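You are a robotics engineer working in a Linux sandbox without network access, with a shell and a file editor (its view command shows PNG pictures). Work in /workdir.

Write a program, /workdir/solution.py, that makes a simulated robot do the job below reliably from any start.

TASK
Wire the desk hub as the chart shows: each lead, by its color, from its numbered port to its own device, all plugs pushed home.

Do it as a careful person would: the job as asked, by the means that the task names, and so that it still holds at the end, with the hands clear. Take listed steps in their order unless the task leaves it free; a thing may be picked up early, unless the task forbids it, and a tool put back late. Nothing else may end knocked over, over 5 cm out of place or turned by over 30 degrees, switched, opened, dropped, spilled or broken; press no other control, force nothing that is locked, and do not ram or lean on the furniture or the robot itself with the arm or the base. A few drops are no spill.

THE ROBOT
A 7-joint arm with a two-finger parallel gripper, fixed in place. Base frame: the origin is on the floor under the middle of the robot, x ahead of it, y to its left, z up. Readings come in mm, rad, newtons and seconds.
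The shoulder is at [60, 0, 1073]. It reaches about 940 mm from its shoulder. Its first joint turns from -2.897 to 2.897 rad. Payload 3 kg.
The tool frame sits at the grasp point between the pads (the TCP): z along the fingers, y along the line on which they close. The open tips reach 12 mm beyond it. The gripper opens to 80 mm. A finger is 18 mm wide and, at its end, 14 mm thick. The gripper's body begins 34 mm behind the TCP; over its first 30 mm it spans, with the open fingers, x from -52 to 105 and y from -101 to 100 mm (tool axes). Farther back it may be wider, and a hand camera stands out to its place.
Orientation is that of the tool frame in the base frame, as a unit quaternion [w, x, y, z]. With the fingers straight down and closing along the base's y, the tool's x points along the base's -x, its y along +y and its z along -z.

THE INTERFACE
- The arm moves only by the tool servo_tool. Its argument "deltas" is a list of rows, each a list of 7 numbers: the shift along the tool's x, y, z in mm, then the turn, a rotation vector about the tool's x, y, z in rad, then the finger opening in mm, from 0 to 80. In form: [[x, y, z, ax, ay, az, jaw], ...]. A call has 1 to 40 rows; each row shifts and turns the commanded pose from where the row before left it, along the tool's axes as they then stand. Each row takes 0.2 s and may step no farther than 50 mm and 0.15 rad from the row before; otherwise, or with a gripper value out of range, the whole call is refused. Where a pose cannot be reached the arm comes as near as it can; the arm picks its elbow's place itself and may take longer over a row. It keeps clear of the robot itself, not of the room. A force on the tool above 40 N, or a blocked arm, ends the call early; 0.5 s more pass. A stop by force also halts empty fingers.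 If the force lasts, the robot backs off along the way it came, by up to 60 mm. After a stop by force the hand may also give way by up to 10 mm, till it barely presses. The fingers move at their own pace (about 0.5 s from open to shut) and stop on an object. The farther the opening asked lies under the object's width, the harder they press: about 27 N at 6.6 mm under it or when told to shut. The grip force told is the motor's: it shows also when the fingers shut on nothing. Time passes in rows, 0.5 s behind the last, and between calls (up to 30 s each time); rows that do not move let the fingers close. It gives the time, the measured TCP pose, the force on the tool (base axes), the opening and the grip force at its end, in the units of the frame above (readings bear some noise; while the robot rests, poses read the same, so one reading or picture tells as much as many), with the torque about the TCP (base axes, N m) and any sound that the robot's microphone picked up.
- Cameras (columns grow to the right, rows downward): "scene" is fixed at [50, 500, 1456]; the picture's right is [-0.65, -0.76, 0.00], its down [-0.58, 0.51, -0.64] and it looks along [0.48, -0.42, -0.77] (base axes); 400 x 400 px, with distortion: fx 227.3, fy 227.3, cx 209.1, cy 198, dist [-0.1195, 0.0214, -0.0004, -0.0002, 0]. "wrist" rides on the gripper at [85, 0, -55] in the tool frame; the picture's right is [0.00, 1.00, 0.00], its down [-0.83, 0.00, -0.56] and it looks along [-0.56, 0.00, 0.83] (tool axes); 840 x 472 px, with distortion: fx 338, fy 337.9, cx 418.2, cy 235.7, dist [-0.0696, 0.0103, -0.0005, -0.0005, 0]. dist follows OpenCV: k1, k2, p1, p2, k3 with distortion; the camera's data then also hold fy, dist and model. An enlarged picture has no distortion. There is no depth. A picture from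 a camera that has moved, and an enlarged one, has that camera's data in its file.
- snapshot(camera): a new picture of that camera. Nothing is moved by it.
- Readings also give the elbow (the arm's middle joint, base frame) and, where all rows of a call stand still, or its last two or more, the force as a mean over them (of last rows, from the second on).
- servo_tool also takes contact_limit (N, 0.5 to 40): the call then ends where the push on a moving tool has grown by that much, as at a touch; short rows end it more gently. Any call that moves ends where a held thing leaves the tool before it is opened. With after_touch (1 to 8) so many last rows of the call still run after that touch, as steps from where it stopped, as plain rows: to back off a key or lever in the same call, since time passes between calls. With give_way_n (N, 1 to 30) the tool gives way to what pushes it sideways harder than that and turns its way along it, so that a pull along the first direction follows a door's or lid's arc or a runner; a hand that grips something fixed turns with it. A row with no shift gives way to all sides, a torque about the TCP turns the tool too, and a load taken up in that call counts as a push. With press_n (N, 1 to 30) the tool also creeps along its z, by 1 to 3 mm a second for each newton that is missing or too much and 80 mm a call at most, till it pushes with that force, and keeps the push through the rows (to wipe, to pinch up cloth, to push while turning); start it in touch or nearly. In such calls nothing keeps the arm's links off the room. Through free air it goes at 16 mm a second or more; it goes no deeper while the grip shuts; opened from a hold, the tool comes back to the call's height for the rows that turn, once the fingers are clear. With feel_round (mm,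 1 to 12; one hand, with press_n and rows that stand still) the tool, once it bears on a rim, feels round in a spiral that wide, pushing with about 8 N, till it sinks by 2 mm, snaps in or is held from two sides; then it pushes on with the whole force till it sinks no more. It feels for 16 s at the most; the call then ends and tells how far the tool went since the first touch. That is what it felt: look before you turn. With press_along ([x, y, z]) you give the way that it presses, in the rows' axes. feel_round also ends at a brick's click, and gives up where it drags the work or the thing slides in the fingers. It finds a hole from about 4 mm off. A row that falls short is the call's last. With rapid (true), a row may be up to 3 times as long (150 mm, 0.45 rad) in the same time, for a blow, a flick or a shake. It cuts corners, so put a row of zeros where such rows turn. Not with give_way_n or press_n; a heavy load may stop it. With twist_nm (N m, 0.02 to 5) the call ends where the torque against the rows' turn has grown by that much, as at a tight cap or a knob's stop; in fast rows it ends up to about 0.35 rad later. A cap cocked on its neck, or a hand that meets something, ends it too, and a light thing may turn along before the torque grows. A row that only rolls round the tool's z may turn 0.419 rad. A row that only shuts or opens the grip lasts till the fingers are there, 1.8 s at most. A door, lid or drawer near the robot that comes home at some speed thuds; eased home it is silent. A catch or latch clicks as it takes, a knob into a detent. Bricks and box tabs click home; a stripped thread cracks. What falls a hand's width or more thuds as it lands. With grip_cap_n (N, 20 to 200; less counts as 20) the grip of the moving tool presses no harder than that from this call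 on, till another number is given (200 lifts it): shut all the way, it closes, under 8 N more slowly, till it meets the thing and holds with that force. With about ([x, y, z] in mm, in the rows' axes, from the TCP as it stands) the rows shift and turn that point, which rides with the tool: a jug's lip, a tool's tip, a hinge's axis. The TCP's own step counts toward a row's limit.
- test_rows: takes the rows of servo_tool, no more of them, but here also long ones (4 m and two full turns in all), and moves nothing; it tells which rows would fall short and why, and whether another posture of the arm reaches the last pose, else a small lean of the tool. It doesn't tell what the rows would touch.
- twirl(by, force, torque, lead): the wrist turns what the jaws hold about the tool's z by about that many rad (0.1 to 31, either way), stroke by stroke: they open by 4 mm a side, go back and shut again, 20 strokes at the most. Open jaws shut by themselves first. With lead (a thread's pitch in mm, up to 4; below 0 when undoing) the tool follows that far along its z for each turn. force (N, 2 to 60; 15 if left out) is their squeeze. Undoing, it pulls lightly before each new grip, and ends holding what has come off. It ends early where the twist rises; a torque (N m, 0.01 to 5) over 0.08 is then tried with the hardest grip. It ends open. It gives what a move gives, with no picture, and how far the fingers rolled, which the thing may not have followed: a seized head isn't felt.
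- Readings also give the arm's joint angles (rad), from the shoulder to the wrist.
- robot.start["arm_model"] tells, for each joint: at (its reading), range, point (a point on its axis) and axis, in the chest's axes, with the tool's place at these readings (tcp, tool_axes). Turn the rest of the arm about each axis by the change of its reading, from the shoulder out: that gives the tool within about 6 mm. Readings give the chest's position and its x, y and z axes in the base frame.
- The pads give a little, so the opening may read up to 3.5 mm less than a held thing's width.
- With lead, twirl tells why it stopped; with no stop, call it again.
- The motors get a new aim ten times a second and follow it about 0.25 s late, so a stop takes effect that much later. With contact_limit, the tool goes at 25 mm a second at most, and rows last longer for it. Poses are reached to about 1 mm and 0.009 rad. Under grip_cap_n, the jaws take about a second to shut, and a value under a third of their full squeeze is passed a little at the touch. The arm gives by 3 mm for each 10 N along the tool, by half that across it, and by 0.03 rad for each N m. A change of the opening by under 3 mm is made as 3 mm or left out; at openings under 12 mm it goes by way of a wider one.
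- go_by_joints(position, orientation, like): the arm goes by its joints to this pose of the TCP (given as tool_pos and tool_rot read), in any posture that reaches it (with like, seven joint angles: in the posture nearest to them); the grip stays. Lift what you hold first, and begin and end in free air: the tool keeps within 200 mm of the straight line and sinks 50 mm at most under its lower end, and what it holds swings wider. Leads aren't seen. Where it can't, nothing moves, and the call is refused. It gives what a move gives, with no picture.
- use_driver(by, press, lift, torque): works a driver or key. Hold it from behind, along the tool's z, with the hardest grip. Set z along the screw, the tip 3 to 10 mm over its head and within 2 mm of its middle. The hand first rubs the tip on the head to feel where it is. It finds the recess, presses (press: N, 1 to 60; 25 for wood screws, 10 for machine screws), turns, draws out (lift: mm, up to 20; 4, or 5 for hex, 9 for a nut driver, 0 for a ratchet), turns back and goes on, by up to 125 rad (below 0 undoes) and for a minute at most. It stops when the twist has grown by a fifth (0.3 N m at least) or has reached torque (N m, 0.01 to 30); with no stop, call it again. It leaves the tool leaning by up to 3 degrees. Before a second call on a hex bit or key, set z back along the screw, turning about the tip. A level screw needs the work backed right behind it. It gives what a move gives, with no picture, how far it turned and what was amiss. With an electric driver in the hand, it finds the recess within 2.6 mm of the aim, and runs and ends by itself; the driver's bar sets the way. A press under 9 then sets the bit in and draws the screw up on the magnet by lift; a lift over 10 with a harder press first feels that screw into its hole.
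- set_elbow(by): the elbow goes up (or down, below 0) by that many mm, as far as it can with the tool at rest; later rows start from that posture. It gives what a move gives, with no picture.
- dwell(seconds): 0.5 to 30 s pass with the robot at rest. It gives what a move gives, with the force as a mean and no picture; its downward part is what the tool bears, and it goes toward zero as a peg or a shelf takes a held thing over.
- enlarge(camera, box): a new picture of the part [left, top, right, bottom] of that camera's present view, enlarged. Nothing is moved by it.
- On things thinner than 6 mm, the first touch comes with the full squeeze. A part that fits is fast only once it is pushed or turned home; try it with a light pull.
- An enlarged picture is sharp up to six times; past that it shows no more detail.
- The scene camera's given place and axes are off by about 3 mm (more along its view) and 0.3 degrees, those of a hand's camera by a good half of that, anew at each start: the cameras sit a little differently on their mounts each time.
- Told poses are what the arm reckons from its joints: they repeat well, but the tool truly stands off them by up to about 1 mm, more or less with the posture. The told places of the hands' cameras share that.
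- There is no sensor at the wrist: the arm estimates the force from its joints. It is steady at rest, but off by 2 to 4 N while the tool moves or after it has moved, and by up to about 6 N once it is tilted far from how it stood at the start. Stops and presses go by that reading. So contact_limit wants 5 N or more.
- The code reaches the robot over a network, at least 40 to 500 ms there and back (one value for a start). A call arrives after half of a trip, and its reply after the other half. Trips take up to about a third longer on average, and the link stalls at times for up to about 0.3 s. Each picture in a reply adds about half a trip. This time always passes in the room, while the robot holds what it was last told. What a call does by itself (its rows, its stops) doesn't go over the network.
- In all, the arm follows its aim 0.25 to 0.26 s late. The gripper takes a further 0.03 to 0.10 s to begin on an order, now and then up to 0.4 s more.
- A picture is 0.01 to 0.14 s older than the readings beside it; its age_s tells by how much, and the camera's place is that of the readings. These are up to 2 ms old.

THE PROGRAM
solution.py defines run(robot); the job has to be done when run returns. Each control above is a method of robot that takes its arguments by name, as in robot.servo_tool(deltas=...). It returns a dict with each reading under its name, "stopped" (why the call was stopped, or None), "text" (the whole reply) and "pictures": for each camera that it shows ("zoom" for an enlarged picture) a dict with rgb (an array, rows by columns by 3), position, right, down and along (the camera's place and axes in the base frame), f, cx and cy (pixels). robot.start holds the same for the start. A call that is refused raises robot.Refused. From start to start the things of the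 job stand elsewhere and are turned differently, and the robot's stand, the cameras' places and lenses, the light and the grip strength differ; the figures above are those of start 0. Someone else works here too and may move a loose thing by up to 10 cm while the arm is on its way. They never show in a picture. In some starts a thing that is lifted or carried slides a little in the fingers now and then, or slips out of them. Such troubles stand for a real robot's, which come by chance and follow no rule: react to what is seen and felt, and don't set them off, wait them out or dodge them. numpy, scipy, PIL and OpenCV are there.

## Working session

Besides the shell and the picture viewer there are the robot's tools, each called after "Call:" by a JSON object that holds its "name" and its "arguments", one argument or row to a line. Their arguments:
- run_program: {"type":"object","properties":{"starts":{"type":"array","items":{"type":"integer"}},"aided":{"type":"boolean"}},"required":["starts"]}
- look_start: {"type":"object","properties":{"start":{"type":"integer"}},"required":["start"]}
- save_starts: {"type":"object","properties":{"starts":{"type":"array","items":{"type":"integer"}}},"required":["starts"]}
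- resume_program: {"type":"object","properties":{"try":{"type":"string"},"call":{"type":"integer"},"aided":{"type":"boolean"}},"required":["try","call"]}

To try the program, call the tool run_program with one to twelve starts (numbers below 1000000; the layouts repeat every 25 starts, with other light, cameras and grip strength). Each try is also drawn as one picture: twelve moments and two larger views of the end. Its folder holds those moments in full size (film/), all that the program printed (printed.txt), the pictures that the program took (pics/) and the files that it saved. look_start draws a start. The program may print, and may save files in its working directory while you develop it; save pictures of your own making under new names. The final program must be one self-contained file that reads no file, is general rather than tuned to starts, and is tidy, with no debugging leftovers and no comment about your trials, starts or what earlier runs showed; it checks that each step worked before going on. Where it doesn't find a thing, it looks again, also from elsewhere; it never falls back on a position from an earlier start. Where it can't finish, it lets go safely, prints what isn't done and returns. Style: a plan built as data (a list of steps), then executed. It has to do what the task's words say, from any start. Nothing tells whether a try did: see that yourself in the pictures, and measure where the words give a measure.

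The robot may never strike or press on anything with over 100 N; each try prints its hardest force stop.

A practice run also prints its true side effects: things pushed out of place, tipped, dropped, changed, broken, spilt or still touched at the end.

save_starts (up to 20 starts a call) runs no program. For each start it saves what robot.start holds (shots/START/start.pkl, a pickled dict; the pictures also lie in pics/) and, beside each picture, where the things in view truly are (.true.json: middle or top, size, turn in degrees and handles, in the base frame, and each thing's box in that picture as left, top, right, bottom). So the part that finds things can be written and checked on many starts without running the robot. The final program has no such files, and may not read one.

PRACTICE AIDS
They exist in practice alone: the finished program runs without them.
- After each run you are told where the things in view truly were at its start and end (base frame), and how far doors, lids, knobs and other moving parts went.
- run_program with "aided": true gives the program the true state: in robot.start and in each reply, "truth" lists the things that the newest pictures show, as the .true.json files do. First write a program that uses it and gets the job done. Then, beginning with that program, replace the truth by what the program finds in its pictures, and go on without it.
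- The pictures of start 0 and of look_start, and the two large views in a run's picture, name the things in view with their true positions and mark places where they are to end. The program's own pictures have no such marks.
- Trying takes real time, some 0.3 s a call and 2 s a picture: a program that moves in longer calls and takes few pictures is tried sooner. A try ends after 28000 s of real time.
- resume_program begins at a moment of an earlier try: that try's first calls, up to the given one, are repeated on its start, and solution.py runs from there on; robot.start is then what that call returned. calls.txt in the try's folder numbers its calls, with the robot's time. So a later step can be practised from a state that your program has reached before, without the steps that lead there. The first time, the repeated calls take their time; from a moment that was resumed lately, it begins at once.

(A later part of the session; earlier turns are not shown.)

```bash
cd /workdir && cat src/g_job.py src/z_dev.py
```

```text
# ---------------------------------------------------------------- the job


@dataclass(frozen=True)
class Step:
    color: str
    socket: Socket

    def __str__(self):
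        return f"{self.color} lead into {self.socket.name}"

    @property
    def plug(self):
        return self.color, self.socket.end


def hindrance(sockets, plug):
    """How much the cord between two sockets would hinder taking a plug; most where it runs along it."""
    t, (a, b) = np.linspace(0, 1, 60)[:, None], (np.array([-BODY_LENGTH - RELIEF_LENGTH, s.y]) for s in sockets)
    arcs = [a + (b - a) * t * t * (3 - 2 * t) - 4 * t * (1 - t) * [depth, 0] for depth in range(20, 200, 10)]
    arc = min(arcs, key=lambda arc: abs(np.linalg.norm(np.diff(arc, axis=0), axis=1).sum() - CORD_LENGTH))
    arc = np.vstack([np.linspace(a * [0, 1], a, 8, endpoint=False), arc, np.linspace(b, b * [0, 1], 8)[1:]])
    x, y, _ = plug.pose.inverse().apply(np.c_[arc, np.zeros(len(arc))]).T
    lengths = np.hypot(np.gradient(x), np.gradient(y)) + 2 * np.abs(np.gradient(x))
    return np.sum(lengths * np.exp(-((x + 18) / 32) ** 2 - (y / 28) ** 2)) / 50


def make_plan(wiring, plugs):
    """The steps, in an order that lays few cords over waiting plugs and carries no plug across its fellow."""
    covers = {(a, b): sum(hindrance(wiring[a], plug) for (color, _), plug in plugs.items() if color == b)
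              for a, b in permutations(wiring, 2)}
    plan = []
    for color in min(permutations(wiring), key=lambda order: sum(covers[pair] for pair in combinations(order, 2))):
        right, left = sorted(wiring[color], key=lambda socket: socket.y)
        ys = [plug.pose.p[1] for (name, _), plug in plugs.items() if name == color] or [0]
        leftward = left.y + right.y > 2 * np.mean(ys)
        plan += [Step(color, socket) for socket in ((left, right) if leftward else (right, left))]
    return plan


class Job:
    def __init__(self, robot):
        self.arm = Arm(robot)
        self.plugs = {}  # Each loose plug, by color and end, as it was last seen.
        self.seated = set()  # Steps that are done.
        self.tried = defaultdict(list)  # Per step, the places where the fingers came down in vain.
        self.pops_checked = 0

    @property
    def filled(self):
        return [step.socket for step in self.seated]

    # Getting to know the desk.

    def find_rig(self):
        """Look around for the hub, then measure the row of sockets; True once the arm works in rig axes."""
        arm = self.arm
        start = np.arctan2(*(arm.pose.p - SHOULDER)[1::-1])
        for turn in (None, 20, -25, 50, -60, 80, -90):
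            if turn is None:
                view = View(arm.robot.start["pictures"]["wrist"])
            else:
                azimuth = np.clip(start + np.radians(turn) * (1 if start >= 0 else -1), -2.3, 2.3)
                arm.frame = STILL
                arm.travel(hand_pose(SHOULDER + [400 * np.cos(azimuth), 400 * np.sin(azimuth), -10], azimuth, 10))
                view = arm.picture()
            contrast, rough = spot_hub(view)
            if contrast > 0.18 and self.measure_rig(rough):
                return True
        return False

    def measure_rig(self, rough):
        arm = self.arm
        arm.frame = rough
        stations = [(-150, 0, 240, 0, 20), (-110, 230, 140, 0, 20), (-110, 110, 140, -35, 20), (-110, 0, 140, 0, 20),
                    (-110, -110, 140, 35, 20), (-110, -230, 140, 0, 20)]
        views = []
        for x, y, z, yaw, tilt in stations:
            arm.travel(hand_pose([x, y, z], np.radians(yaw), tilt))
            views.append(arm.picture())
        shift, darkness = search_rig([view.moved(rough) for view in views[1::2]])
        if darkness < 0.25:
            return False
        arm.frame = rough @ shift
        for _ in range(2):
            arm.frame, arm.mount, seen = fit_rig(views, arm.frame, arm.mount)
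        return len(seen) >= 10

    def read_wiring(self):
        for x, y, z, tilt in ((-190, 0, 330, 40), (-130, 50, 330, 42), (-130, -50, 300, 45), (-220, 0, 360, 35)):
            self.arm.travel(hand_pose([x, y, z], 0, tilt))
            wiring = read_chart(self.arm.look())
            if wiring:
                return wiring
        return None

    def look_from(self, x, y, z, target_x):
        """A view of the desk with the camera at about this place, moved into the arm's range if need be."""
        arm = self.arm
        outward = np.r_[(arm.frame.R.T @ (arm.frame.apply([x, y, z]) - SHOULDER))[:2], 0]
        for shift in sorted(range(-300, 200, 10), key=abs):
            place = [x, y, z] + shift * outward / np.linalg.norm(outward)
            tilt = np.clip(np.degrees(np.arctan2(target_x - place[0], z)) - 24, -15, 25)
            station = hand_pose(place, 0, tilt) @ level_pose(-CAMERA_PLACE)
            station = station.shifted(z=max(0, 155 - station.p[2]) if station.p[0] > -70 else 0)
            short_of_chart = station.apply([[0, 0, 0], [0, 0, -WRIST_BACK]])[:, 0].max() < 15
            if short_of_chart and LEAST_STRETCH < arm.stretch(station) < MOST_STRETCH - 15:
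                break
        arm.travel(station)
        return arm.look()

    def survey(self, rows=(-255,)):
        """Look over the whole desk and note where the loose plugs are."""
        if self.arm.jaw < 70:
            self.arm.set_jaw(80)
        lanes, looks = np.linspace(-320, 380, 6)[::-1 if self.arm.pose.p[1] > 0 else 1], []
        for i, x in enumerate(rows):
            looks += [LeadView(self.look_from(x, y, 285, x + 100), self.filled) for y in lanes[::-1 if i % 2 else 1]]
        for color in COLORS:
            self.note_plugs(looks, color, WORK_LOW, WORK_HIGH)

    def note_plugs(self, looks, color, low, high):
        """Find a lead's loose plugs, tell them apart by width and former place, and return them."""
        loose = [(color, end) for end in PLUG_WIDTHS if all(step.plug != (color, end) for step in self.seated)]
        plugs = loose and find_plugs(looks, color, [PLUG_WIDTHS[end] for _, end in loose], low, high)[:len(loose)]
        if not plugs:
            return {}

        def doubt(plug, key):
            moved = np.linalg.norm(plug.pose.p - self.plugs[key].pose.p) if key in self.plugs else np.inf
            return abs(plug.width - PLUG_WIDTHS[key[1]]) + min(moved / 15, 1.5)

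        pairs = zip(*linear_sum_assignment([[doubt(plug, key) for key in loose] for plug in plugs]))
        found = {loose[j]: plugs[i] for i, j in pairs}
        self.plugs.update(found)
        return found

    def locate(self, step):
        """Look closely at a step's plug; returns it with the clutter around it, or None."""
        surveys = [(-255,), (-150, -370)]
        for _ in range(6):
            if step.plug not in self.plugs:
                if not surveys:
                    break
                self.survey(surveys.pop(0))
                continue
            x, y, _ = place = self.plugs[step.plug].pose.apply([-15, 0, 0])
            side = 90 if self.arm.pose.p[1] > y else -90
            looks = [LeadView(self.look_from(x + dx, y + dy, 205, x - 5), self.filled)
                     for dx, dy in ((-115, side), (-30, 0), (-115, -side))]
            low, high = np.maximum(place[:2] - 180, WORK_LOW), np.minimum(place[:2] + 180, WORK_HIGH)
            plug = self.note_plugs(looks, step.color, low, high).get(step.plug)
            if not plug:
                del self.plugs[step.plug]
            elif np.linalg.norm(plug.pose.apply([-15, 0, 0]) - place) < 45:
                return plug, find_clutter(looks, plug)
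        return None

    def check_seats(self):
        """Look at the plugs that were put in; push home those that stand out and strike off those that are gone."""
        self.pops_checked = self.arm.sounds.count("pop")
        lanes = np.linspace(-255, 255, 4)[::-1 if self.arm.pose.p[1] > 0 else 1]
        gaps = {}
        for lane in lanes:
            steps = [step for step in self.seated if min(lanes, key=lambda y: abs(y - step.socket.y + 1)) == lane]
            if steps:
                look = LeadView(self.look_from(-55, lane, 225, -30))
                gaps.update({step: stand_out(look, step.color, step.socket) for step in steps})
        for step, gap in gaps.items():
            if gap is None:
                self.seated.remove(step)
            elif gap > 6 and not self.reseat(step, gap):
                self.seated.remove(step)
        return gaps

    # Handling a plug.

    def connect(self, step):
        """One attempt at a step: take the plug and push it home, or else bring it to a better place."""
        arm, found = self.arm, self.locate(step)
        if not found:
            return False
        plug, clutter = found
        _, grip = choose_grip(arm, plug, step.socket, clutter, self.filled, self.tried[step])
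        if not grip:
            return False
        hold = self.take(plug, grip)
        self.tried[step].append(grip_poses(plug, grip)[0].p)
        if hold and grip.final and self.holds(PLUG_HEIGHT):
            self.turn_over(step, replace(hold, yaw=0.0), free_place(plug, clutter))
        elif not hold or not (self.holds(step.socket.plug_width) or (not grip.final and 2 < arm.width < 12)):
            self.let_go(grip.opening)
        else:
            hold = replace(hold, yaw=0.0)
            if is_covered(plug, grip, clutter):
                arm.push(arm.aim.shifted(*on_desk(plug).R @ [-32, 0, 1.5]), step=8, contact_limit=TUG)
            if not grip.final:
                self.lay_down(step, hold, free_place(plug, clutter))
            elif self.plug_in(step, hold):
                self.seated.add(step)
                del self.plugs[step.plug]
                self.let_go(step.socket.plug_width + 5)
                return True
            else:
                self.lay_down(step, hold, level_pose([min(arm.pose.p[0], -100), arm.pose.p[1], PLUG_HEIGHT / 2]))
        return False

    def holds(self, width):
        return abs(self.arm.width + PAD_GIVE - width) < 1.0

    def take(self, plug, grip):
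        """Lower the fingers round a plug and shut them; returns the hold, or None if they didn't get there."""
        arm = self.arm
        entry, hand = grip_poses(plug, grip)
        arm.travel(entry.shifted(z=130))
        arm.jaw = grip.entry_opening
        if not arm.move(entry.shifted(z=65)):
            return None
        top = plug.pose.apply(grid(np.linspace(-BODY_LENGTH + 4, -4, 6), [-3, 0, 3], [5]))
        look = LeadView(arm.look())
        mask, weight, _ = look.view.sample(top, look.evidence(plug.color)).T
        if (weight * (1 - mask)).mean() > 0.4 or not arm.move(entry.shifted(z=16), step=15, within=1.2):
            return None
        arm.push(entry, step=2, contact_limit=6)
        lacking = arm.pose.p[2] - entry.p[2]
        if lacking > 2.8:
            return None
        rise = max(lacking, 0) + 0.6 if arm.reading["stopped"] else 0
        if grip.entry_opening != grip.opening:
            arm.set_jaw(grip.opening)
        if grip.ahead or rise:
            arm.push(hand.shifted(z=rise), step=3, contact_limit=TUG)
        arm.set_jaw(0)
        x, _, z = on_desk(plug).inverse().apply(arm.pose.p)
        return replace(grip.hold, back=-x, above=z)

    def lay_down(self, step, hold, place):
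        arm, hand = self.arm, place @ hold.hand
        if arm.width > 1:
            height = max(arm.pose.p[2], hand.p[2] + 8)
            arm.move(arm.aim.shifted(z=height - arm.aim.p[2]), hand.shifted(z=height - hand.p[2]), step=12,
                     contact_limit=TUG)
            arm.push(arm.aim.shifted(z=hand.p[2] + 0.5 - arm.aim.p[2]), step=4, contact_limit=6)
        self.note_let_go(step, hold)
        self.let_go(max(arm.width + 8, 14))

    def turn_over(self, step, hold, place):
        """Tip a plug that stands on its edge onto its face, by letting it go aslant just over the desk."""
        arm, side = self.arm, (-1) ** len(self.tried[step])
        over = place.shifted(z=44)
        aslant = over @ Pose(np.zeros(3), turn_about(0, side * np.radians(47))) @ hold.hand
        if clearance(aslant, 30, self.filled) > 5:
            arm.move(arm.aim.shifted(z=44), over @ hold.hand, aslant, step=12, contact_limit=TUG)
        self.note_let_go(step, hold)
        arm.set_jaw(30)
        arm.move(over.shifted(z=30) @ hold.hand)
        self.let_go(30)

    def note_let_go(self, step, hold):
        pose = self.arm.pose @ hold.hand.inverse()
        self.plugs[step.plug] = replace(self.plugs[step.plug], pose=level_pose([*pose.p[:2], PLUG_HEIGHT / 2], pose.yaw))

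    def let_go(self, opening):
        """Open the fingers and draw the hand up and away from the faces."""
        arm = self.arm
        arm.set_jaw(max(opening, arm.width))
        up = arm.aim.shifted(x=-8, z=30)
        arm.move(up, step=10)
        arm.move(Pose(np.array([min(up.p[0] - 20, -70), up.p[1], 150]), up.R))
        arm.set_jaw(80)

    def seat_pose(self, socket, hold):
        """A plug's pose in a socket. A round plug is rolled about its axis where that brings it within reach."""
        for roll in range(0, 31, 2) if socket.size[0] == socket.size[1] else [0]:
            seat = Pose(socket.centre, turn_about(0, np.sign(socket.y) * np.radians(roll)))
            if self.arm.stretch(seat.shifted(x=3) @ hold.hand) < MOST_STRETCH:
                break
        return seat

    def carry(self, *poses):
        """Take the held plug along a path; False if it slips out or its cord holds it back."""
        arm = self.arm
        for pose in poses:
            for _ in range(3):
                start = arm.aim
                if arm.move(pose, step=20, contact_limit=TUG):
                    break
                if arm.width < 9:
                    return False
                if np.linalg.norm(arm.force) > 0.8 * TUG:
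                    arm.push(between(arm.aim, start, min(1, 30 / (apart(arm.aim, start)[0] + 1))), step=10)
            else:
                return False
        return True

    def plug_in(self, step, hold):
        """Carry the held plug to its socket and push it home; True once it has snapped in."""
        arm, socket = self.arm, step.socket
        seat = self.seat_pose(socket, hold)
        raised = Pose(np.array([min(arm.aim.p[0], -85), arm.aim.p[1], CARRY_Z]), arm.aim.R)
        before = seat.shifted(x=-65) @ hold.hand
        if not self.carry(arm.aim.shifted(z=14), raised, before.shifted(z=CARRY_Z - before.p[2])):
            return False
        for attempt in range(3):
            if not self.carry(seat.shifted(x=-33, z=22) @ hold.hand, seat.shifted(x=-33, z=-7) @ hold.hand):
                break
            if not self.holds(socket.plug_width):
                break
            arm.look(HAND_BOX)
            arm.move(seat.shifted(x=-socket.tip - 3) @ hold.hand, step=8, within=0.7)
            if self.push_home(seat @ hold.hand):
                return True
            arm.push(Pose(arm.aim.p - [25, 0, 0], arm.aim.R), step=4)
        arm.move(Pose(np.array([min(arm.aim.p[0], -70), arm.aim.p[1], 70]), arm.aim.R), step=12, contact_limit=TUG)
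        return False

    def push_home(self, home):
        """Push straight; if the plug doesn't snap in, feel for the socket and push again."""
        arm = self.arm
        heard = len(arm.sounds)

        def snapped():
            return "snap" in arm.sounds[heard:]

        arm.push(home.shifted(x=5), step=2, contact_limit=26)
        if not snapped():
            arm.feel_round(24)
        if not snapped():
            arm.push(Pose(np.r_[home.p[0] + 7, arm.pose.p[1:]], home.R), step=2, contact_limit=30)
        if snapped() and arm.force[0] < -7:
            arm.push(arm.aim.shifted(x=0.17 * (arm.force[0] + 5)))
        return snapped()

    def reseat(self, step, gap):
        """Take a plug that stands out of its socket and push it home."""
        arm, hold = self.arm, Hold(27, 8, 29)
        home = self.seat_pose(step.socket, hold) @ hold.hand
        arm.travel(home.shifted(x=-45, z=110))
        arm.jaw = step.socket.plug_width + 5
        if arm.move(home.shifted(x=-gap - 5, z=35)) and arm.move(home.shifted(x=-gap), step=4, contact_limit=6):
            arm.set_jaw(0)
            arm.push(home.shifted(x=7), step=2, contact_limit=28)
        pushed = self.holds(step.socket.plug_width)
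        self.let_go(step.socket.plug_width + 5)
        return pushed

    def execute(self, plan):
        """Go through the plan, coming back to steps that failed or came undone; returns those still open."""
        for _ in range(4):
            for step in plan:
                for _ in range(3):
                    if step in self.seated:
                        break
                    self.connect(step)
                    if self.arm.sounds.count("pop") > self.pops_checked:
                        self.check_seats()
            self.check_seats()
            if len(self.seated) == len(plan):
                break
        return [step for step in plan if step not in self.seated]


def run(robot):
    job = Job(robot)
    wiring = job.find_rig() and job.read_wiring()
    if not wiring:
        print("Not done: the hub or its chart was not found; no lead is plugged in.")
        return
    job.survey()
    missing = job.execute(make_plan(wiring, job.plugs))
    job.look_from(-230, 0, 330, -60)
    print("Not done: " + "; ".join(map(str, missing)) if missing else "All six leads are plugged in.")


# ================= development logging (not part of the final program)
import pickle, time, traceback
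_run = run


def run(robot):
    out = open('log.txt', 'w'); data = []; st = dict(n=0, job=None, truth={})
    np.set_printoptions(precision=1, suppress=True, linewidth=250)
    def P(*a): print(*a, file=out); out.flush()
    def fmt(v):
        if isinstance(v, Pose): return f'{v.p}@{np.degrees(v.yaw):.0f}'
        if isinstance(v, Plug): return f'Plug({v.color} {fmt(v.pose)} w{v.width:.1f} m{v.misfit:.3f} roll{np.degrees(np.arcsin(v.pose.R[2,1])):.0f} pitch{np.degrees(np.arcsin(v.pose.R[2,0])):.0f})'
        if isinstance(v, Hold): return f'Hold(b{v.back:.1f} a{v.above:.1f} t{v.tilt:.1f} y{np.degrees(v.yaw):.0f})'
        if isinstance(v, Grip): return f'Grip({fmt(v.hold)} o{v.opening:.0f} ahead{v.ahead} eo{v.entry_opening:.0f} {"final" if v.final else "drag"})'
        if isinstance(v, Step): return v.color + '>' + v.socket.name.replace(' ', '')
        if isinstance(v, Socket): return v.name
        if isinstance(v, np.ndarray): return str(v) if v.size < 7 else f'arr{v.shape}'
        if isinstance(v, (list, tuple)): return '[' + ' '.join(fmt(x) for x in v[:12]) + ']'
        if isinstance(v, dict): return '{' + ' '.join(f'{fmt(k)}:{fmt(x)}' for k, x in v.items()) + '}'
        if isinstance(v, (LeadView, View)): return f'v{getattr(getattr(v, "view", v), "n", "")}'
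        if isinstance(v, (Job, Arm)): return ''
        if isinstance(v, (float, np.floating)): return f'{v:.2f}'
        return str(v)
    class Proxy:
        def __getattr__(self, name):
            f = getattr(robot, name)
            if name in ('start', 'Refused'): return f
            def call(**kw):
                try: r = f(**kw)
                except robot.Refused as e:
                    P('      REFUSED', name, e); raise
                st['n'] += 1; arm = st['job'].arm
                for t in r.get('truth') or []: st['truth'][t['name']] = (st['n'], t)
                if 'tool_pos' in r:
                    F = arm.frame.R.T @ r['force']; p = arm.frame.inverse().apply(r['tool_pos'])
                    opts = {k: v for k, v in kw.items() if k in ('contact_limit', 'feel_round', 'press_n')}
                    q = np.array(r['joint angles'])
                    if name != 'go_by_joints' or r['stopped'] or r.get('heard') or abs(q[2]) > .8:
                        P(f"      #{st['n']} t{r['clock']:.0f} {name[:5]} p{p} F{F} w{r['width']} {opts or ''} {r.get('heard') or ''} {(r['stopped'] or '')[:110]}", f'q{q}' if abs(q[2]) > .8 else '')
                elif 'pictures' in r:
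                    data.append(dict(n=st['n'], kind=name, frame=(arm.frame.p, arm.frame.R), mount=(arm.mount.p, arm.mount.R), tool=(arm.pose.p, arm.pose.R), width=arm.width, truth=r.get('truth'), ctx=dict(st.get('ctx', {}))))
                return r
            return call
    def wrap_fn(owner, name):
        f = getattr(owner, name) if owner else globals()[name]
        def g(*a, **k):
            loud = name in LOUD
            if name == 'connect' and a[0].arm.reading['clock'] > 1000: raise TimeoutError('dev time limit')
            if loud: P(f'{"" if name == "connect" else "  "}> #{st["n"]} {name}', fmt(a))
            if name == 'plug_in': st['ctx'] = dict(color=a[1].color, socket=a[1].socket.name, hold=(a[2].back, a[2].above, a[2].tilt))
            r = f(*a, **k)
            extra = f'cost {choose_grip_raw.cost:.1f}' if name == 'choose_grip' and hasattr(choose_grip_raw, 'cost') else ''
            P(f'  < #{st["n"]} {name}', fmt(a[1:3]) if name in ('note_plugs',) else '', '->', fmt(r), extra)
            if name == 'measure_rig': P('  rig', fmt(a[0].arm.frame), 'mount', a[0].arm.mount.p)
            if name == 'locate' and r:
                nm = f'{a[1].color} {a[1].socket.end} plug'
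                if nm in st['truth']:
                    n, t = st['truth'][nm]; fr = a[0].arm.frame
                    P(f'    truth #{n} in plug axes', r[0].pose.inverse().apply(fr.inverse().apply(t['centre'])), 'dyaw', round(np.degrees(wrap(np.radians(t.get('yaw', 0) + 90) - fr.yaw - r[0].pose.yaw)), 1), 'tilt', t.get('tilt'))
                data.append(dict(n=st['n'], kind='locate', color=a[1].color, plug=(r[0].pose.p, r[0].pose.R, r[0].width), clutter=r[1].astype(np.float32)))
            return r
        if owner: setattr(owner, name, g)
        else: globals()[name] = g
    LOUD = ('connect', 'plug_in', 'lay_down', 'survey', 'turn_over', 'reseat')
    choose_grip_raw = choose_grip
    for name in ('find_rig', 'measure_rig', 'read_wiring', 'survey', 'note_plugs', 'locate', 'make_plan', 'connect', 'take', 'lay_down', 'plug_in', 'push_home', 'seat_pose', 'check_seats', 'line_up', 'reseat', 'turn_over', 'carry'):
        if hasattr(Job, name): wrap_fn(Job, name)
    for name in ('choose_grip', 'is_covered', 'measure_hold', 'spot_hub', 'search_rig', 'make_plan'):
        if name in globals(): wrap_fn(None, name)
    init = Job.__init__
    def init2(self, r): init(self, r); st['job'] = self
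    Job.__init__ = init2
    pic = Arm.picture
    def pic2(self, box=None):
        v = pic(self, box); v.n = st['n']; return v
    Arm.picture = pic2
    t0 = time.process_time()
    try: _run(Proxy())
    except TimeoutError: print('DEV TIME LIMIT', [str(s) for s in st['job'].seated].__len__())
    except Exception:
        P(traceback.format_exc()); print('CRASH', traceback.format_exc()[-400:])
    finally:
        P('cpu', time.process_time() - t0, 'sounds', ''.join(x[0] for x in st['job'].arm.sounds)); pickle.dump(data, open('log.pkl', 'wb'))
```

```bash
cd /workdir && cat src/d_leads.py src/d2_hand.py src/b2_fit.py
```

```text
# ---------------------------------------------------------------- finding plugs


@dataclass(frozen=True)
class Plug:
    """Plug axes: x toward its tip, z up, the origin in the middle of its body's front."""
    color: str
    pose: Pose
    width: float
    misfit: float


class LeadView:
    """How much each pixel of a rig-frame view shows each lead's color, and where that can be told."""

    def __init__(self, view, seated=()):
        self.view = view
        rows, cols = view.rgb.shape[:2]
        pixels = grid(np.arange(0.0, rows, 4), np.arange(0.0, cols, 4))[..., ::-1] + 1.5
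        rays = view.rays(pixels)
        on_desk = (view.pose.p - rays * view.pose.p[2] / np.minimum(rays[..., 2:], -1e-3))[..., :2]
        desk = view.clear(pixels) & ((on_desk > WORK_LOW) & (on_desk < WORK_HIGH)).all(-1)
        self.known = cv2.resize(np.float32(desk), (cols, rows))
        for socket in seated:
            blank_out(self.known, view, level_pose(socket.centre), plug_parts(socket.plug_width, 1.5)[:2])

        def shrunk(image):
            return cv2.resize(image, desk.shape[::-1], interpolation=cv2.INTER_AREA)

        self.desk_color = np.median(shrunk(view.rgb)[desk], 0)
        rgb = cv2.GaussianBlur(view.rgb, (0, 0), 0.7) / self.desk_color
        self.masks = color_masks(rgb)
        colored, gray = sum(self.masks.values()), np.float32(rgb.mean(-1))
        bare = desk & ~ndimage.binary_dilation(shrunk(colored) > 0.1, iterations=2)
        filled = shrunk(gray)[tuple(ndimage.distance_transform_edt(~bare, return_indices=True)[1])]
        kernel = 2 * round(5 * view.focal[0] / view.pose.p[2]) + 5
        level = cv2.resize(np.float32(cv2.medianBlur(np.uint8((100 * filled).clip(1, 255)), kernel)), (cols, rows))
        self.masks["white"] = ((100 * gray / level - 1.15) / 0.3).clip(0, 1) * (1 - colored)
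        self.any_lead = colored + self.masks["white"]

    def evidence(self, color):
        """Per pixel: the color's mask, and the weight it has where no other lead or thing is in the way."""
        mask = self.masks[color]
        return np.dstack([mask, self.known * (1 - 2 * (self.any_lead - mask)).clip(0, 1), self.known])


def color_masks(rgb):
    hue, saturation = hue_and_saturation(rgb)
    nearest = np.argmin([np.abs(wrap(hue - HUES[name])) for name in HUES], 0)
    return {name: np.float32(nearest == i) * np.float32(2 * saturation / SATURATIONS[name] - 0.5).clip(0, 1)
            for i, name in enumerate(HUES)}


def color_maps(looks, color, points):
    """How much all views, and the views on average, show the color at these points; half where it is hidden."""
    mask, weight, known = np.moveaxis([look.view.sample(points, look.evidence(color)) for look in looks], -1, 0)
    in_sight = known.sum(0) > 1.5
    hull = (1 - weight * (1 - mask)).min(0) * (0.5 + 0.5 * weight.max(0))
    return hull * in_sight, ((weight * mask).sum(0) + 0.05) / (weight.sum(0) + 0.1) * in_sight


def guess_plugs(looks, color, low, high):
    """Level poses between two corners on the desk where the color has a plug's shape, the best first."""
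    axes = [np.arange(a - 50.0, b + 50.0) for a, b in zip(low, high)]
    top = color_maps(looks, color, grid(*axes, [10.0])[:, :, 0])[0]
    cord = cv2.dilate(color_maps(looks, color, grid(*axes, [6.5])[:, :, 0])[1], np.ones((3, 3)))
    cells = np.argwhere((cv2.blur(top, (9, 9)) > 0.55)[50:-50, 50:-50]) + 50
    cells = cells[cells.sum(1) % 2 == 0][:3000]
    if not len(cells):
        return []
    yaws = np.radians(np.arange(0, 360, 5))
    spins = np.array([turn_about(2, yaw)[:2, :2].T for yaw in yaws])

    def share(image, xs, ys):
        probes = grid(np.array(xs) + BODY_LENGTH / 2, ys).reshape(-1, 2)
        return sample(image, (cells[:, None, None] + probes @ spins)[..., ::-1]).mean(-1)

    body, behind = np.linspace(-BODY_LENGTH + 2, -2, 6), -BODY_LENGTH - np.array([5, 9, 13, 17, 21])
    scores = (share(top, body, [-5, 0, 5]) - 0.7 * share(top, body, [-12, 12]) - 0.5 * share(top, [3, 5], [-6.5, 6.5])
              - 0.5 * share(top, behind[:2], [-7, 7]) + 0.5 * share(cord, behind, [0])
              - 0.3 * share(cord, [14, 18, 22], [0]) + 0.05 * np.cos(yaws))
    guesses, free = [], scores.max(1) > 0.8
    while free.any() and len(guesses) < 3:
        best = np.flatnonzero(free)[scores[free].max(1).argmax()]
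        centre = level_pose([axes[0][cells[best, 0]], axes[1][cells[best, 1]], 5.5], yaws[scores[best].argmax()])
        guesses.append((scores[best].max(), centre @ level_pose([BODY_LENGTH / 2, 0, 0])))
        free &= np.abs((cells - cells[best]) @ centre.R[:2, :2] / [26, 11]).max(1) > 1
    return guesses


def bevelled_box(xs, half_width, half_height, bevel=0.9):
    corners = grid(xs, [-half_width, half_width], [-half_height, half_height]).reshape(-1, 3)
    inward = -np.sign(corners - corners.mean(0)) * bevel
    return np.vstack([corners + inward * (1 - axis) for axis in np.eye(3)])


def plug_parts(width, margin=0.0):
    """The corners of a plug's body, strain relief and tip."""
    parts = ((-BODY_LENGTH, 0, width / 2, PLUG_HEIGHT / 2), (-BODY_LENGTH - RELIEF_LENGTH, 2 - BODY_LENGTH, 3.8, 3.8),
             (-2, 10, 6.2, 2.4))
    return [bevelled_box([rear - margin, front + margin], y + margin, z + margin) for rear, front, y, z in parts]


def blank_out(image, view, pose, parts):
    for part in parts:
        corners = view.project(pose.apply(part))
        if corners.min() > -500:
            cv2.fillConvexPoly(image, cv2.convexHull(np.int32(corners.round())), 0)


def coverage(view, points, pixels, softness=0.7):
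    """How much the outline of a convex solid covers these pixels."""
    corners = view.project(points)
    corners = corners[cv2.convexHull(np.float32(corners), returnPoints=False)[:, 0]]
    normals = (np.roll(corners, -1, 0) - corners) @ [[0, -1], [1, 0]]
    normals /= np.linalg.norm(normals, axis=1, keepdims=True) + 1e-9
    outside = (pixels @ normals.T - (corners * normals).sum(1)).max(1)
    return 1 / (1 + np.exp(np.clip(outside / softness, -30, 30)))


def color_patches(looks, color, pose, margin):
    """Per view, the pixels round a plug at this pose that no other lead hides, with the color's mask there."""
    patches, around = [], pose.apply(bevelled_box([-BODY_LENGTH - margin, 6], 13.5, 8))
    for look in looks:
        corners = look.view.project(around)
        if look.view.inside(corners).any() and corners.min() > -500:
            pixels = grid(*(np.arange(a, b, 1.5) for a, b in zip(corners.min(0), corners.max(0)))).reshape(-1, 2)
            mask, weight, _ = sample(look.evidence(color), pixels).T
            keep = (weight > 0.5) & (coverage(look.view, around, pixels) > 0.5)
            patches.append((look.view, pixels[keep], mask[keep]))
    return patches


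def outline_misses(patches, color, pose, width):
    """Per pixel, how much more of the color shows than a plug explains. Of white, only the top is sure to show."""
    body, relief, tip = plug_parts(width)
    sure, maybe = (body[body[:, 2] > 0], [body, relief, tip]) if color == "white" else (body, [body, relief])
    misses = [np.zeros(0)]
    for view, pixels, mask in patches:
        most = np.max([coverage(view, pose.apply(part), pixels) for part in maybe], 0)
        misses.append(mask - np.clip(mask, coverage(view, pose.apply(sure), pixels), most))
    return np.concatenate(misses)


def fit_plug(looks, color, guess, widths):
    """The plug, of one of these widths, whose outline agrees best with the color in all views."""
    patches, usual, spread = color_patches(looks, color, guess, 6), np.mean(widths) - 0.6, 0.4 + np.ptp(widths)

    def residuals(values):
        misses = outline_misses(patches, color, guess @ small_pose(values), values[6])
        return np.r_[misses, values[2:5] / [1.2, 0.06, 0.06], (values[6] - usual) / spread]

    fit = least_squares(residuals, [0] * 6 + [usual], x_scale=[1, 1, 1, 0.1, 0.1, 0.05, 1], ftol=1e-3, max_nfev=15)
    return Plug(color, guess @ small_pose(fit.x), fit.x[6] + 0.6, np.mean(fit.fun ** 2))


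def find_plugs(looks, color, widths, low=WORK_LOW, high=WORK_HIGH):
    """The loose plugs of a color, the surest first."""
    plugs = [(score, fit_plug(looks, color, pose, widths)) for score, pose in guess_plugs(looks, color, low, high)]
    plugs = [(score - 5 * plug.misfit, plug) for score, plug in plugs if 9 < plug.width < 21 and plug.pose.p[2] < 20]
    return [plug for score, plug in sorted(plugs, key=lambda entry: -entry[0]) if score > 0.75]


def stand_out(look, color, socket):
    """How far a plug stands out of its socket, or None if it isn't in it."""
    seat, gaps = level_pose(socket.centre), np.arange(-2, 12, 0.5)
    patches = color_patches([look], color, seat, 16)
    misses = [outline_misses(patches, color, seat.shifted(x=-gap), socket.plug_width - 0.6) for gap in gaps]
    best = np.argmin([np.sum(miss ** 2) for miss in misses])
    shown = sum(np.sum(mask ** 2) for _, _, mask in patches)
    return gaps[best] if np.sum(misses[best] ** 2) < 0.6 * shown else None


def fit_held_plug(view, color, socket, expected):
    """The pose of the plug between the fingers, from its edges in a close-up; None where they don't show."""
    rgb = cv2.GaussianBlur(view.rgb, (0, 0), 1.6) + 20
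    hue, saturation = hue_and_saturation(rgb / np.median(rgb, (0, 1)))
    bright = np.log(rgb.min(-1))
    tinted = np.cos(2 * wrap(hue - HUES[color]).clip(-1, 1)) * saturation if color in HUES else bright / 2
    tinted = (tinted / 0.13 - 0.3).clip(0, 1) if color in HUES else tinted
    off_socket = np.ones_like(bright)
    blank_out(off_socket, view, level_pose(socket.centre), [grid([0], [-12, 12], [-socket.size[1] / 2 - 3, 12]).reshape(-1, 3)])

    def edge(axis, side):
        step = np.tanh(np.linalg.norm(np.gradient(np.log(rgb), axis=axis), axis=-1) / 0.05)
        falls = [-side * np.gradient(cv2.GaussianBlur(np.float32(image), (0, 0), 4), axis=axis) for image in (tinted, bright)]
        return step * np.maximum((10 * falls[0]).clip(0.08, 1), (8 * falls[1]).clip(0, 0.35))

    half, rear, top = socket.plug_width / 2, 1.5 - BODY_LENGTH, PLUG_HEIGHT / 2
    edges = [(edge(0, 1) * (0.3 + 0.7 * off_socket), grid([-1.3], np.linspace(2.5 - half, half - 2.5, 5), [top])),
             (edge(0, -1), grid([rear], [2 - half, 3.5 - half, half - 3.5, half - 2], [-top]))]
    for side in (-1, 1):
        edges.append((edge(1, side), np.array([[rear, side * half, z] for z in (-3, -1, 1, 3)]
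                                              + [[x, side * (half - 0.4), top - 1.3] for x in (-3, -6)])))
    best, steps = np.zeros(4), np.array([1.5, 0.35, 0.35, np.radians(1)])
    for reach in ((8, 6, 22, 15), (4, 4, 4, 4), (4, 4, 4, 4)):
        *shifts, pitches = (middle + step * np.arange(-n, n + 1) for middle, step, n in zip(best, steps, reach))
        shifts = grid(*shifts).reshape(-1, 3)
        strengths = np.array([[view.sample(expected.apply(shifts[:, None] + points.reshape(-1, 3) @ turn_about(1, pitch).T),
                                           slope).mean(-1) for slope, points in edges] for pitch in pitches])
        scores = np.sqrt(strengths).mean(1) - 0.006 * np.linalg.norm(shifts, axis=1) - 0.3 * np.abs(pitches)[:, None]
        i, j = np.unravel_index(scores.argmax(), scores.shape)
        best, steps = np.r_[shifts[j], pitches[i]], steps / 3
    fit_held_plug.info = best, strengths[i, :, j]
    return expected @ Pose(best[:3], turn_about(1, best[3])) if strengths[i, :, j].min() > 0.02 else None


def search_rig(views):
    """The shift and turn of the rig frame that puts the most sockets on dark spots, and how dark."""
    inner = grid([0], [-0.25, 0, 0.25], [0]).reshape(-1, 3)
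    ring = np.array([[0, -1, 0], [0, 1, 0], [0, 0, -1], [0, 0, 1]], float)
    shifts = grid(np.arange(-10, 10.1), np.arange(-12, 12.1), [0]).reshape(-1, 3)
    yaws = np.radians(np.arange(-5, 5.01, 0.15))
    scores = np.zeros((len(yaws), len(shifts)))
    grays = [view.log_gray(1.0) for view in views]
    for socket in SOCKETS:
        centre, size = socket.centre, np.array([0, *socket.size])
        nearest = np.argmin([np.linalg.norm(view.pose.p - centre) for view in views])
        probes = centre + np.vstack([inner * size, ring * (size / 2 + 4)])
        turned = np.array([level_pose([0, 0, 0], yaw).apply(probes) for yaw in yaws])
        values = views[nearest].sample(turned[:, None] + shifts[:, None], grays[nearest])
        scores += np.clip(values[..., 3:].min(-1) - values[..., :3].mean(-1), 0, 0.4) / len(SOCKETS)
    i, j = np.unravel_index(scores.argmax(), scores.shape)
    return level_pose(shifts[j], yaws[i]), scores[i, j]


def sight_socket(view, socket, reach=5.0):
    """Where on its face a socket's middle shows, or None where no dark opening is near its place."""
    cell, size = 0.25, np.array(socket.size)
    axes = [np.arange(-round(half / cell), round(half / cell) + 1) * cell for half in size / 2 + 3 + reach]
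    points = socket.centre + grid([0], *axes)[0]
    pad = round(reach / cell)
    offsets = np.abs(grid(axes[0][pad:-pad], axes[1][pad:-pad]))
    template = 1 / (1 + np.exp(-2 * (offsets - size / 2).max(-1)))
    match = cv2.matchTemplate(view.sample(points, view.log_gray()), template.astype(np.float32), cv2.TM_CCOEFF_NORMED)
    if match.max() < 0.6:
        return None
    middle = np.array(ndimage.center_of_mass(np.maximum(match - match.max() + 0.03, 0))) * cell - reach
    return socket.centre + [0, *middle] if np.abs(middle).max() < reach - 0.5 else None


def fit_rig(views, rig, mount):
    """Refine the rig's pose and the camera's seat on the hand from sockets seen in base-frame views."""
    sightings = []
    for view, socket in product(views, SOCKETS):
        local = view.moved(rig, mount)
        corners = socket.centre + grid([0], [-15, 15], [-11, 11])
        if local.clear(local.project(corners)).all() and abs(local.pose.p[1] - socket.y) < -1.1 * local.pose.p[0]:
            middle = sight_socket(local, socket)
            if middle is not None:
                sightings.append((view, socket, local.project(middle)))

    def poses(values):
        return rig @ level_pose(values[:3], values[3]), small_pose(values[4:])

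    def residuals(values):
        frame, seat = poses(values)
        misses = [view.moved(frame, seat).project(socket.centre) - pixel for view, socket, pixel in sightings]
        priors = np.r_[frame.p[2] - DESK_Z, values[4:] / MOUNT_SPREAD]
        return np.r_[np.ravel(misses) / 0.5, priors]

    fit = least_squares(residuals, np.zeros(10), x_scale=[1, 1, 1, 0.003, *MOUNT_SPREAD], loss="soft_l1", f_scale=2)
    return *poses(fit.x), {socket for _, socket, _ in sightings}
```

```bash
cd /workdir && cat t6.py dev.py sm.py pv.py lg.sh; ls runs
```

```text
from dev import *
import re
def case(s,n):
    run=f'011_start{s}'; L=open(f'runs/{run}/log.txt').read()
    i=L.index(f'> #{n} connect'); m=re.match(r'> #\d+ connect \[ (\w+)>(\w+)\]',L[i:]); color=m[1]; sock=SOCK[m[2].replace('port','port ')]
    seg=L[i:]; seg=seg[:seg.index(' locate ')]
    ns=[int(x) for x in re.findall(r'v(\d+)',re.findall(r'note_plugs \[\[(.*?)\]',seg)[-1])]
    seated={}
    for c,so,ok in re.findall(r'> #\d+ connect \[ (\w+)>(\w+)\].*?< #\d+ connect  -> (\w+)',L[:i],re.S):
        if ok=='True': seated[so]=c
    seated.pop(m[2],None); filled=[SOCK[k.replace('port','port ')] for k in seated]
    looks=[LeadView(view_of(run,k),filled) for k in ns]; arm=FakeArm(Pose(*entry(run,ns[0])[1]['frame']))
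    D=[e for e in pickle.load(open(f'runs/{run}/log.pkl','rb')) if e['kind']=='locate' and e['n']==ns[-1]]
    plug=D and Plug(color,Pose(*D[0]['plug'][:2]),D[0]['plug'][2],0) or None
    other=[w for w in WIRING[color] if w!=sock][0]
    return arm,looks,color,sock,plug,filled,(level_pose(other.centre) if other in filled else None)
def draw(desk,cord,plug,grip,pull,label,k=1.0):
    im=np.zeros(desk.own.shape[:2]+(3,),np.uint8)+np.uint8(np.clip(desk._room,0,48)*1.2)[...,None]
    im[desk.foreign.any(-1)]=(150,150,150); im[desk.foreign[...,4:].any(-1)]=(255,255,255); im[desk.own.any(-1)]=(160,80,0); im[desk.own[...,:2].any(-1)]=(255,160,0)
    im=cv2.resize(im,None,fx=MAP_CELL*k,fy=MAP_CELL*k,interpolation=cv2.INTER_NEAREST)
    f=lambda q:np.int32(((np.asarray(q)[...,:2]-desk.low)*k)[...,::-1])
    poly=lambda pts,c,cl=True:cv2.polylines(im,[f(pts)],cl,c,1)
    if cord is not None: poly(cord,(255,0,0),False)
    if plug: w=plug.width/2; poly(plug.pose.apply([[0,w,0],[0,-w,0],[-29.5,-w,0],[-29.5,w,0]]),(255,0,255))
    hands=[(on_desk(plug.pose)@grip[0].hand,grip[1],(0,255,0))] if grip else []
    if pull: hands+=[(pull[0],16,(0,255,255)),(pull[1],16,(0,128,255))]
    for pose,o,c in hands:
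        for sg in(-1,1): poly(pose.apply([[a,sg*b,12] for a,b in((-9,o/2),(9,o/2),(9,o/2+14),(-9,o/2+14))]),c)
    im=np.ascontiguousarray(im[::-1,::-1]); cv2.putText(im,label,(4,im.shape[0]-6),0,.45,(255,255,0),1); return im
if __name__=='__main__':
    ims=[]
    for a in sys.argv[1:]:
        s,n=a.split(':'); arm,looks,color,sock,plug,filled,fellow=case(s,n); t=time.time()
        c=plug.pose.p[:2]; desk=DeskMap(looks,color,plug,np.maximum(c-[350,190],WORK_LOW),np.minimum(c+[350,190],WORK_HIGH)); t1=time.time()
        grip=choose_grip(arm,plug,sock,desk.round_plug(),filled,1.0); t2=time.time()
        cord=desk.trace(plug.pose); t3=time.time()
        pull=choose_pull(arm,desk,cord,plug.pose.apply([-15,0,0])[:2],fellow and fellow.apply([-43.5,0,0])[:2],filled,[])
        print(a,color,sock.name,grip,len(cord),round(choose_pull.cost,1),np.diff([t,t1,t2,t3,time.time()]).round(1))
        ims.append(draw(desk,cord,plug,grip,pull,f'{a} {color} {sock.name}'))
    montage(ims,4,rot=False)
import pickle,sys,time
import glob,os,json
for f in sorted(glob.glob('/workdir/src/[a-g]*.py'),key=lambda f:f.replace('2_','~').replace('3_','~~')): exec(compile(open(f).read(),f,'exec'))
np.set_printoptions(precision=2,suppress=True,linewidth=200)
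PAL=dict(red=(255,0,0),orange=(255,140,0),yellow=(255,255,0),green=(0,200,0),blue=(40,80,255),white=(255,255,255))
def paint(L):
    im=sum(L.masks[c][...,None]*np.array(PAL[c]) for c in COLORS)
    return np.where(L.known[...,None]>.5,im,im*.4+50)
def montage(ims,cols,k=1,rot=True,name='view/a.png'):
    ims=[cv2.resize(np.clip(i[::-1,::-1] if rot else i,0,255).astype(np.uint8),None,fx=k,fy=k,interpolation=cv2.INTER_AREA if k<1 else cv2.INTER_CUBIC) for i in ims]
    h=max(i.shape[0] for i in ims); w=max(i.shape[1] for i in ims)
    ims=[np.pad(i,((0,h-i.shape[0]+2),(0,w-i.shape[1]+2),(0,0)),constant_values=90) for i in ims]
    while len(ims)%cols: ims.append(np.zeros_like(ims[0]))
    cv2.imwrite('/workdir/'+name,np.vstack([np.hstack(ims[i:i+cols]) for i in range(0,len(ims),cols)])[:,:,::-1])

import pv
_P={}
def entry(run,n):
    if run not in _P: _P[run]=pv.pics(run)
    return _P[run][n]
def view_of(run,n):
    f,e=entry(run,n); d=json.load(open(f[:-4]+'.json')); d['rgb']=cv2.imread(f)[:,:,::-1]
    return View(d).moved(Pose(*e['frame']),Pose(*e['mount']))
class FakeArm(Arm):
    def __init__(self,frame): self.frame=frame
SOCK={s.name:s for s in SOCKETS}
WIRING={c:(SOCK[f'port {i+1}'],SOCK[d]) for i,(c,d) in enumerate(zip('red white yellow green blue orange'.split(),'DRIVE LIGHT CARDS MIC FAN VIDEO'.split()))}
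def draw_clutter(plug,clutter,grip=None,label='',k=1.5):
    im=np.zeros((260,260,3),np.uint8)+60; p=plug.pose.apply([-15,0,0])
    f=lambda q:(int(130-(q[1]-p[1])*k),int(130-(q[0]-p[0])*k))
    for q in clutter: cv2.circle(im,f(q),1,(255,255,255),-1)
    w=plug.width; poly=lambda pts,c:cv2.polylines(im,[np.array([f(q) for q in pts])],True,c,1)
    poly(plug.pose.apply([[0,w/2,0],[0,-w/2,0],[-29.5,-w/2,0],[-29.5,w/2,0]]),(255,0,0))
    if grip:
        for pose,o,c in zip(grip_poses(plug,grip),(grip.entry_opening,grip.opening),((0,255,0),(0,200,255))):
            for sg in(-1,1): poly(pose.apply([[a,sg*b,12] for a,b in((-9,o/2),(9,o/2),(9,o/2+14),(-9,o/2+14))]),c)
    cv2.putText(im,label,(4,16),0,.45,(255,255,0),1); return im
import sys,re
run=sys.argv[1]; bad='-b' in sys.argv
for st in [a for a in sys.argv[2:] if a[0]!='-']:
    print('==',st); L=open(f'runs/{run}_start{st}/log.txt').read().split('\n'); cur=None; ok=[]
    def flush():
        global cur
        if cur:
            s=' '.join(cur)
            if bad and s.endswith('OK') and not re.search('POP|feel|STOP|tug|survey|LOST',s): ok.append(cur[0].split()[1])
            else:
                if ok: print('   ok:',' '.join(ok)); ok.clear()
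                print(s)
        cur=None
    for l in L:
        m=re.match(r'> #(\d+) connect \[ (\S+)\]',l)
        if m: flush(); cur=[f'{m[1]} {m[2]}']; phase=''; continue
        if 'check_seats' in l:
            flush(); g=re.findall(r'(\w+>\w+):(\S+?)[ }]',l); print('   seats',re.search(r'#\d+',l)[0],' '.join(f'{a}:{b}' for a,b in g if b=='None' or float(b)>3.4)); continue
        if re.search('Error|Traceback',l): print(l[:200])
        if cur is None:
            if ' pop' in l and l.strip().startswith('#'): print('   POP',l[:70])
            continue
        if m:=re.search(r'locate  -> \[Plug\(\w+ \[\s*(\S+)\s+(\S+)\s+(\S+?)\s*\]@(\S+) w(\S+) m(\S+)',l): cur.append(f'({float(m[1]):.0f},{float(m[2]):.0f},{float(m[3]):.0f}@{m[4]} m{m[6][1:]})')
        elif 'locate  -> None' in l: cur.append('NOTFOUND')
        elif m:=re.search(r'truth #\d+ in plug axes \[\s*(\S+)\s+(\S+)\s+(\S+?)\s*\] dyaw (\S+)',l):
            if abs(float(m[2]))>2 or abs(float(m[1])+16)>4 or abs(float(m[4]))>6: cur.append(f'ERR[{m[1]},{m[2]},{m[3]},{m[4]}]')
        elif m:=re.search(r'choose_grip  -> \[(\S+) (None|Grip\(Hold\(b(\d+)\S* a\S+ t(\d+)\S* y(\S+)\) o(\d+) ahead(\S+) eo\d+ (\w+))',l): cur.append('NOGRIP' if m[2]=='None' else f'c{float(m[1]):.0f} b{m[3]}t{m[4]}y{m[5]}a{m[7]}'+('' if m[8]=='final' else ' DRAG'))
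        elif 'survey [' in l: cur.append('survey')
        elif m:=re.search(r'take  -> (\w+)',l): cur.append('w'+w if m[1]=='Hold' else f'blocked z{z}')
        elif m:=re.search(r'measure_hold  -> (.*)',l): cur.append('H:'+m[1][:44])
        elif m:=re.search(r'> #\d+ (plug_in|lay_down|turn_over|reseat)',l): phase=m[1]; cur.append(m[1]) if m[1]!='plug_in' else 0
        elif m:=re.search(r'connect  -> (\w+)',l): cur.append('OK' if m[1]=='True' else 'x')
        elif m:=re.match(r'\s+#(\d+) t\d+ \w+ p\[\s*(\S+)\s+(\S+)\s+(\S+?)\s*\] F\[(.*?)\] w(\S+)',l):
            w=m[6]; z=m[4]
            if ' pop' in l: cur.append(f'POP#{m[1]}')
            if 'feel_round' in l: cur.append('feel')
            if 'passed its limit' in l: cur.append(f'STOP#{m[1]}')
            if 'left the tool' in l: cur.append(f'LOST#{m[1]}')
            if "'contact_limit': 10.0" in l and 'stopped' in l and 'left the' not in l: cur.append(f'tug#{m[1]}')
    flush()
    if ok: print('   ok:',' '.join(ok))
import sys,cv2,numpy as np,glob,os,pickle
# pv.py RUN cols scale n n n ... -> view/a.png (rotated so that faces are at top)
def pics(r):
    e=[x for x in pickle.load(open(f'runs/{r}/log.pkl','rb')) if x['kind'] in('snapshot','enlarge')]
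    f=sorted([x for x in glob.glob(f'runs/{r}/pics/*.png') if not os.path.basename(x).startswith('000')],key=lambda s:int(os.path.basename(s).split('_')[0]))
    return {a['n']:(b,a) for a,b in zip(e,f)}
if __name__=='__main__':
  run,cols,k=sys.argv[1],int(sys.argv[2]),float(sys.argv[3]); ims=[]; cache={}
  for n in sys.argv[4:]:
    r=run
    if ':' in n: r,n=n.split(':'); r=run.split('_')[0]+'_start'+r
    if r not in cache: cache[r]=pics(r)
    n=min(cache[r],key=lambda m:abs(m-int(n))); f=cache[r][n][0]
    im=cv2.imread(f)[::-1,::-1]
    if 'wrist' in f: im=im[110:]
    else: im=cv2.resize(im,None,fx=570/im.shape[1],fy=570/im.shape[1],interpolation=cv2.INTER_AREA)
    im=cv2.resize(im,None,fx=k,fy=k,interpolation=cv2.INTER_AREA if k<1 else cv2.INTER_CUBIC)
    g=130/max(np.median(im),20); im=np.clip(im*min(g,2.5),0,255).astype(np.uint8)
    cv2.putText(im,f'{r.split("start")[1]}:{n}',(4,16),0,.55,(0,255,255),2); ims.append(im)
  h=max(i.shape[0] for i in ims); w=max(i.shape[1] for i in ims)
  ims=[np.pad(i,((0,h-i.shape[0]+2),(0,w-i.shape[1]+2),(0,0)),constant_values=90) for i in ims]
  while len(ims)%cols: ims.append(np.zeros_like(ims[0]))
  cv2.imwrite('view/a.png',np.vstack([np.hstack(ims[i:i+cols]) for i in range(0,len(ims),cols)]))
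#!/bin/bash
# lg.sh RUN from to : log lines between call numbers
awk -v a=$2 -v b=$3 '{ if (match($0,/#[0-9]+/)) n=substr($0,RSTART+1,RLENGTH-1)+0; if ($1!="truth") m=n; if (m>=a && m<=b) print }' runs/$1/log.txt | cut -c1-${4:-200}
002_start1
004_start0
005_start0
006_start0
007_start0
008_start0
008_start1
008_start12
008_start13
008_start16
008_start17
008_start18
008_start22
008_start3
008_start6
008_start7
008_start8
009_start0
010_start0
010_start17
011_start0
011_start1
011_start10
011_start17
011_start2
011_start3
011_start4
011_start5
011_start6
011_start7
011_start8
011_start9
012_start10
012_start20
013_start10
```

```bash
cd /workdir && timeout 550 python3 t6.py 0:154 0:255 0:352 2:161 2:214 2:330 2:374 2:401 4:404 5:108 5:262 7:84
```

```text
0:154 white port 2 None 20 18.9 [0.2 0.  0.2 0.1]
0:255 yellow CARDS None 30 16.2 [0.2 0.  0.2 0.2]
0:352 blue port 5 None 16 11.2 [0.1 0.  0.2 0.1]
2:161 orange port 6 None 19 inf [0.1 0.1 0.2 0.1]
2:214 green port 4 None 29 inf [0.1 0.1 0.2 0.1]
2:330 yellow port 3 None 16 22.1 [0.2 0.1 0.2 0.1]
2:374 yellow CARDS None 30 inf [0.1 0.  0.2 0.1]
2:401 blue port 5 None 34 inf [0.1 0.  0.2 0.2]
4:404 yellow CARDS None 29 32.2 [0.1 0.  0.2 0.1]
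5:108 red port 1 None 37 9.1 [0.1 0.1 0.2 0.3]
5:262 yellow port 3 None 18 inf [0.1 0.  0.2 0.1]
7:84 red DRIVE None 18 inf [0.2 0.  0.2 0.1]
```

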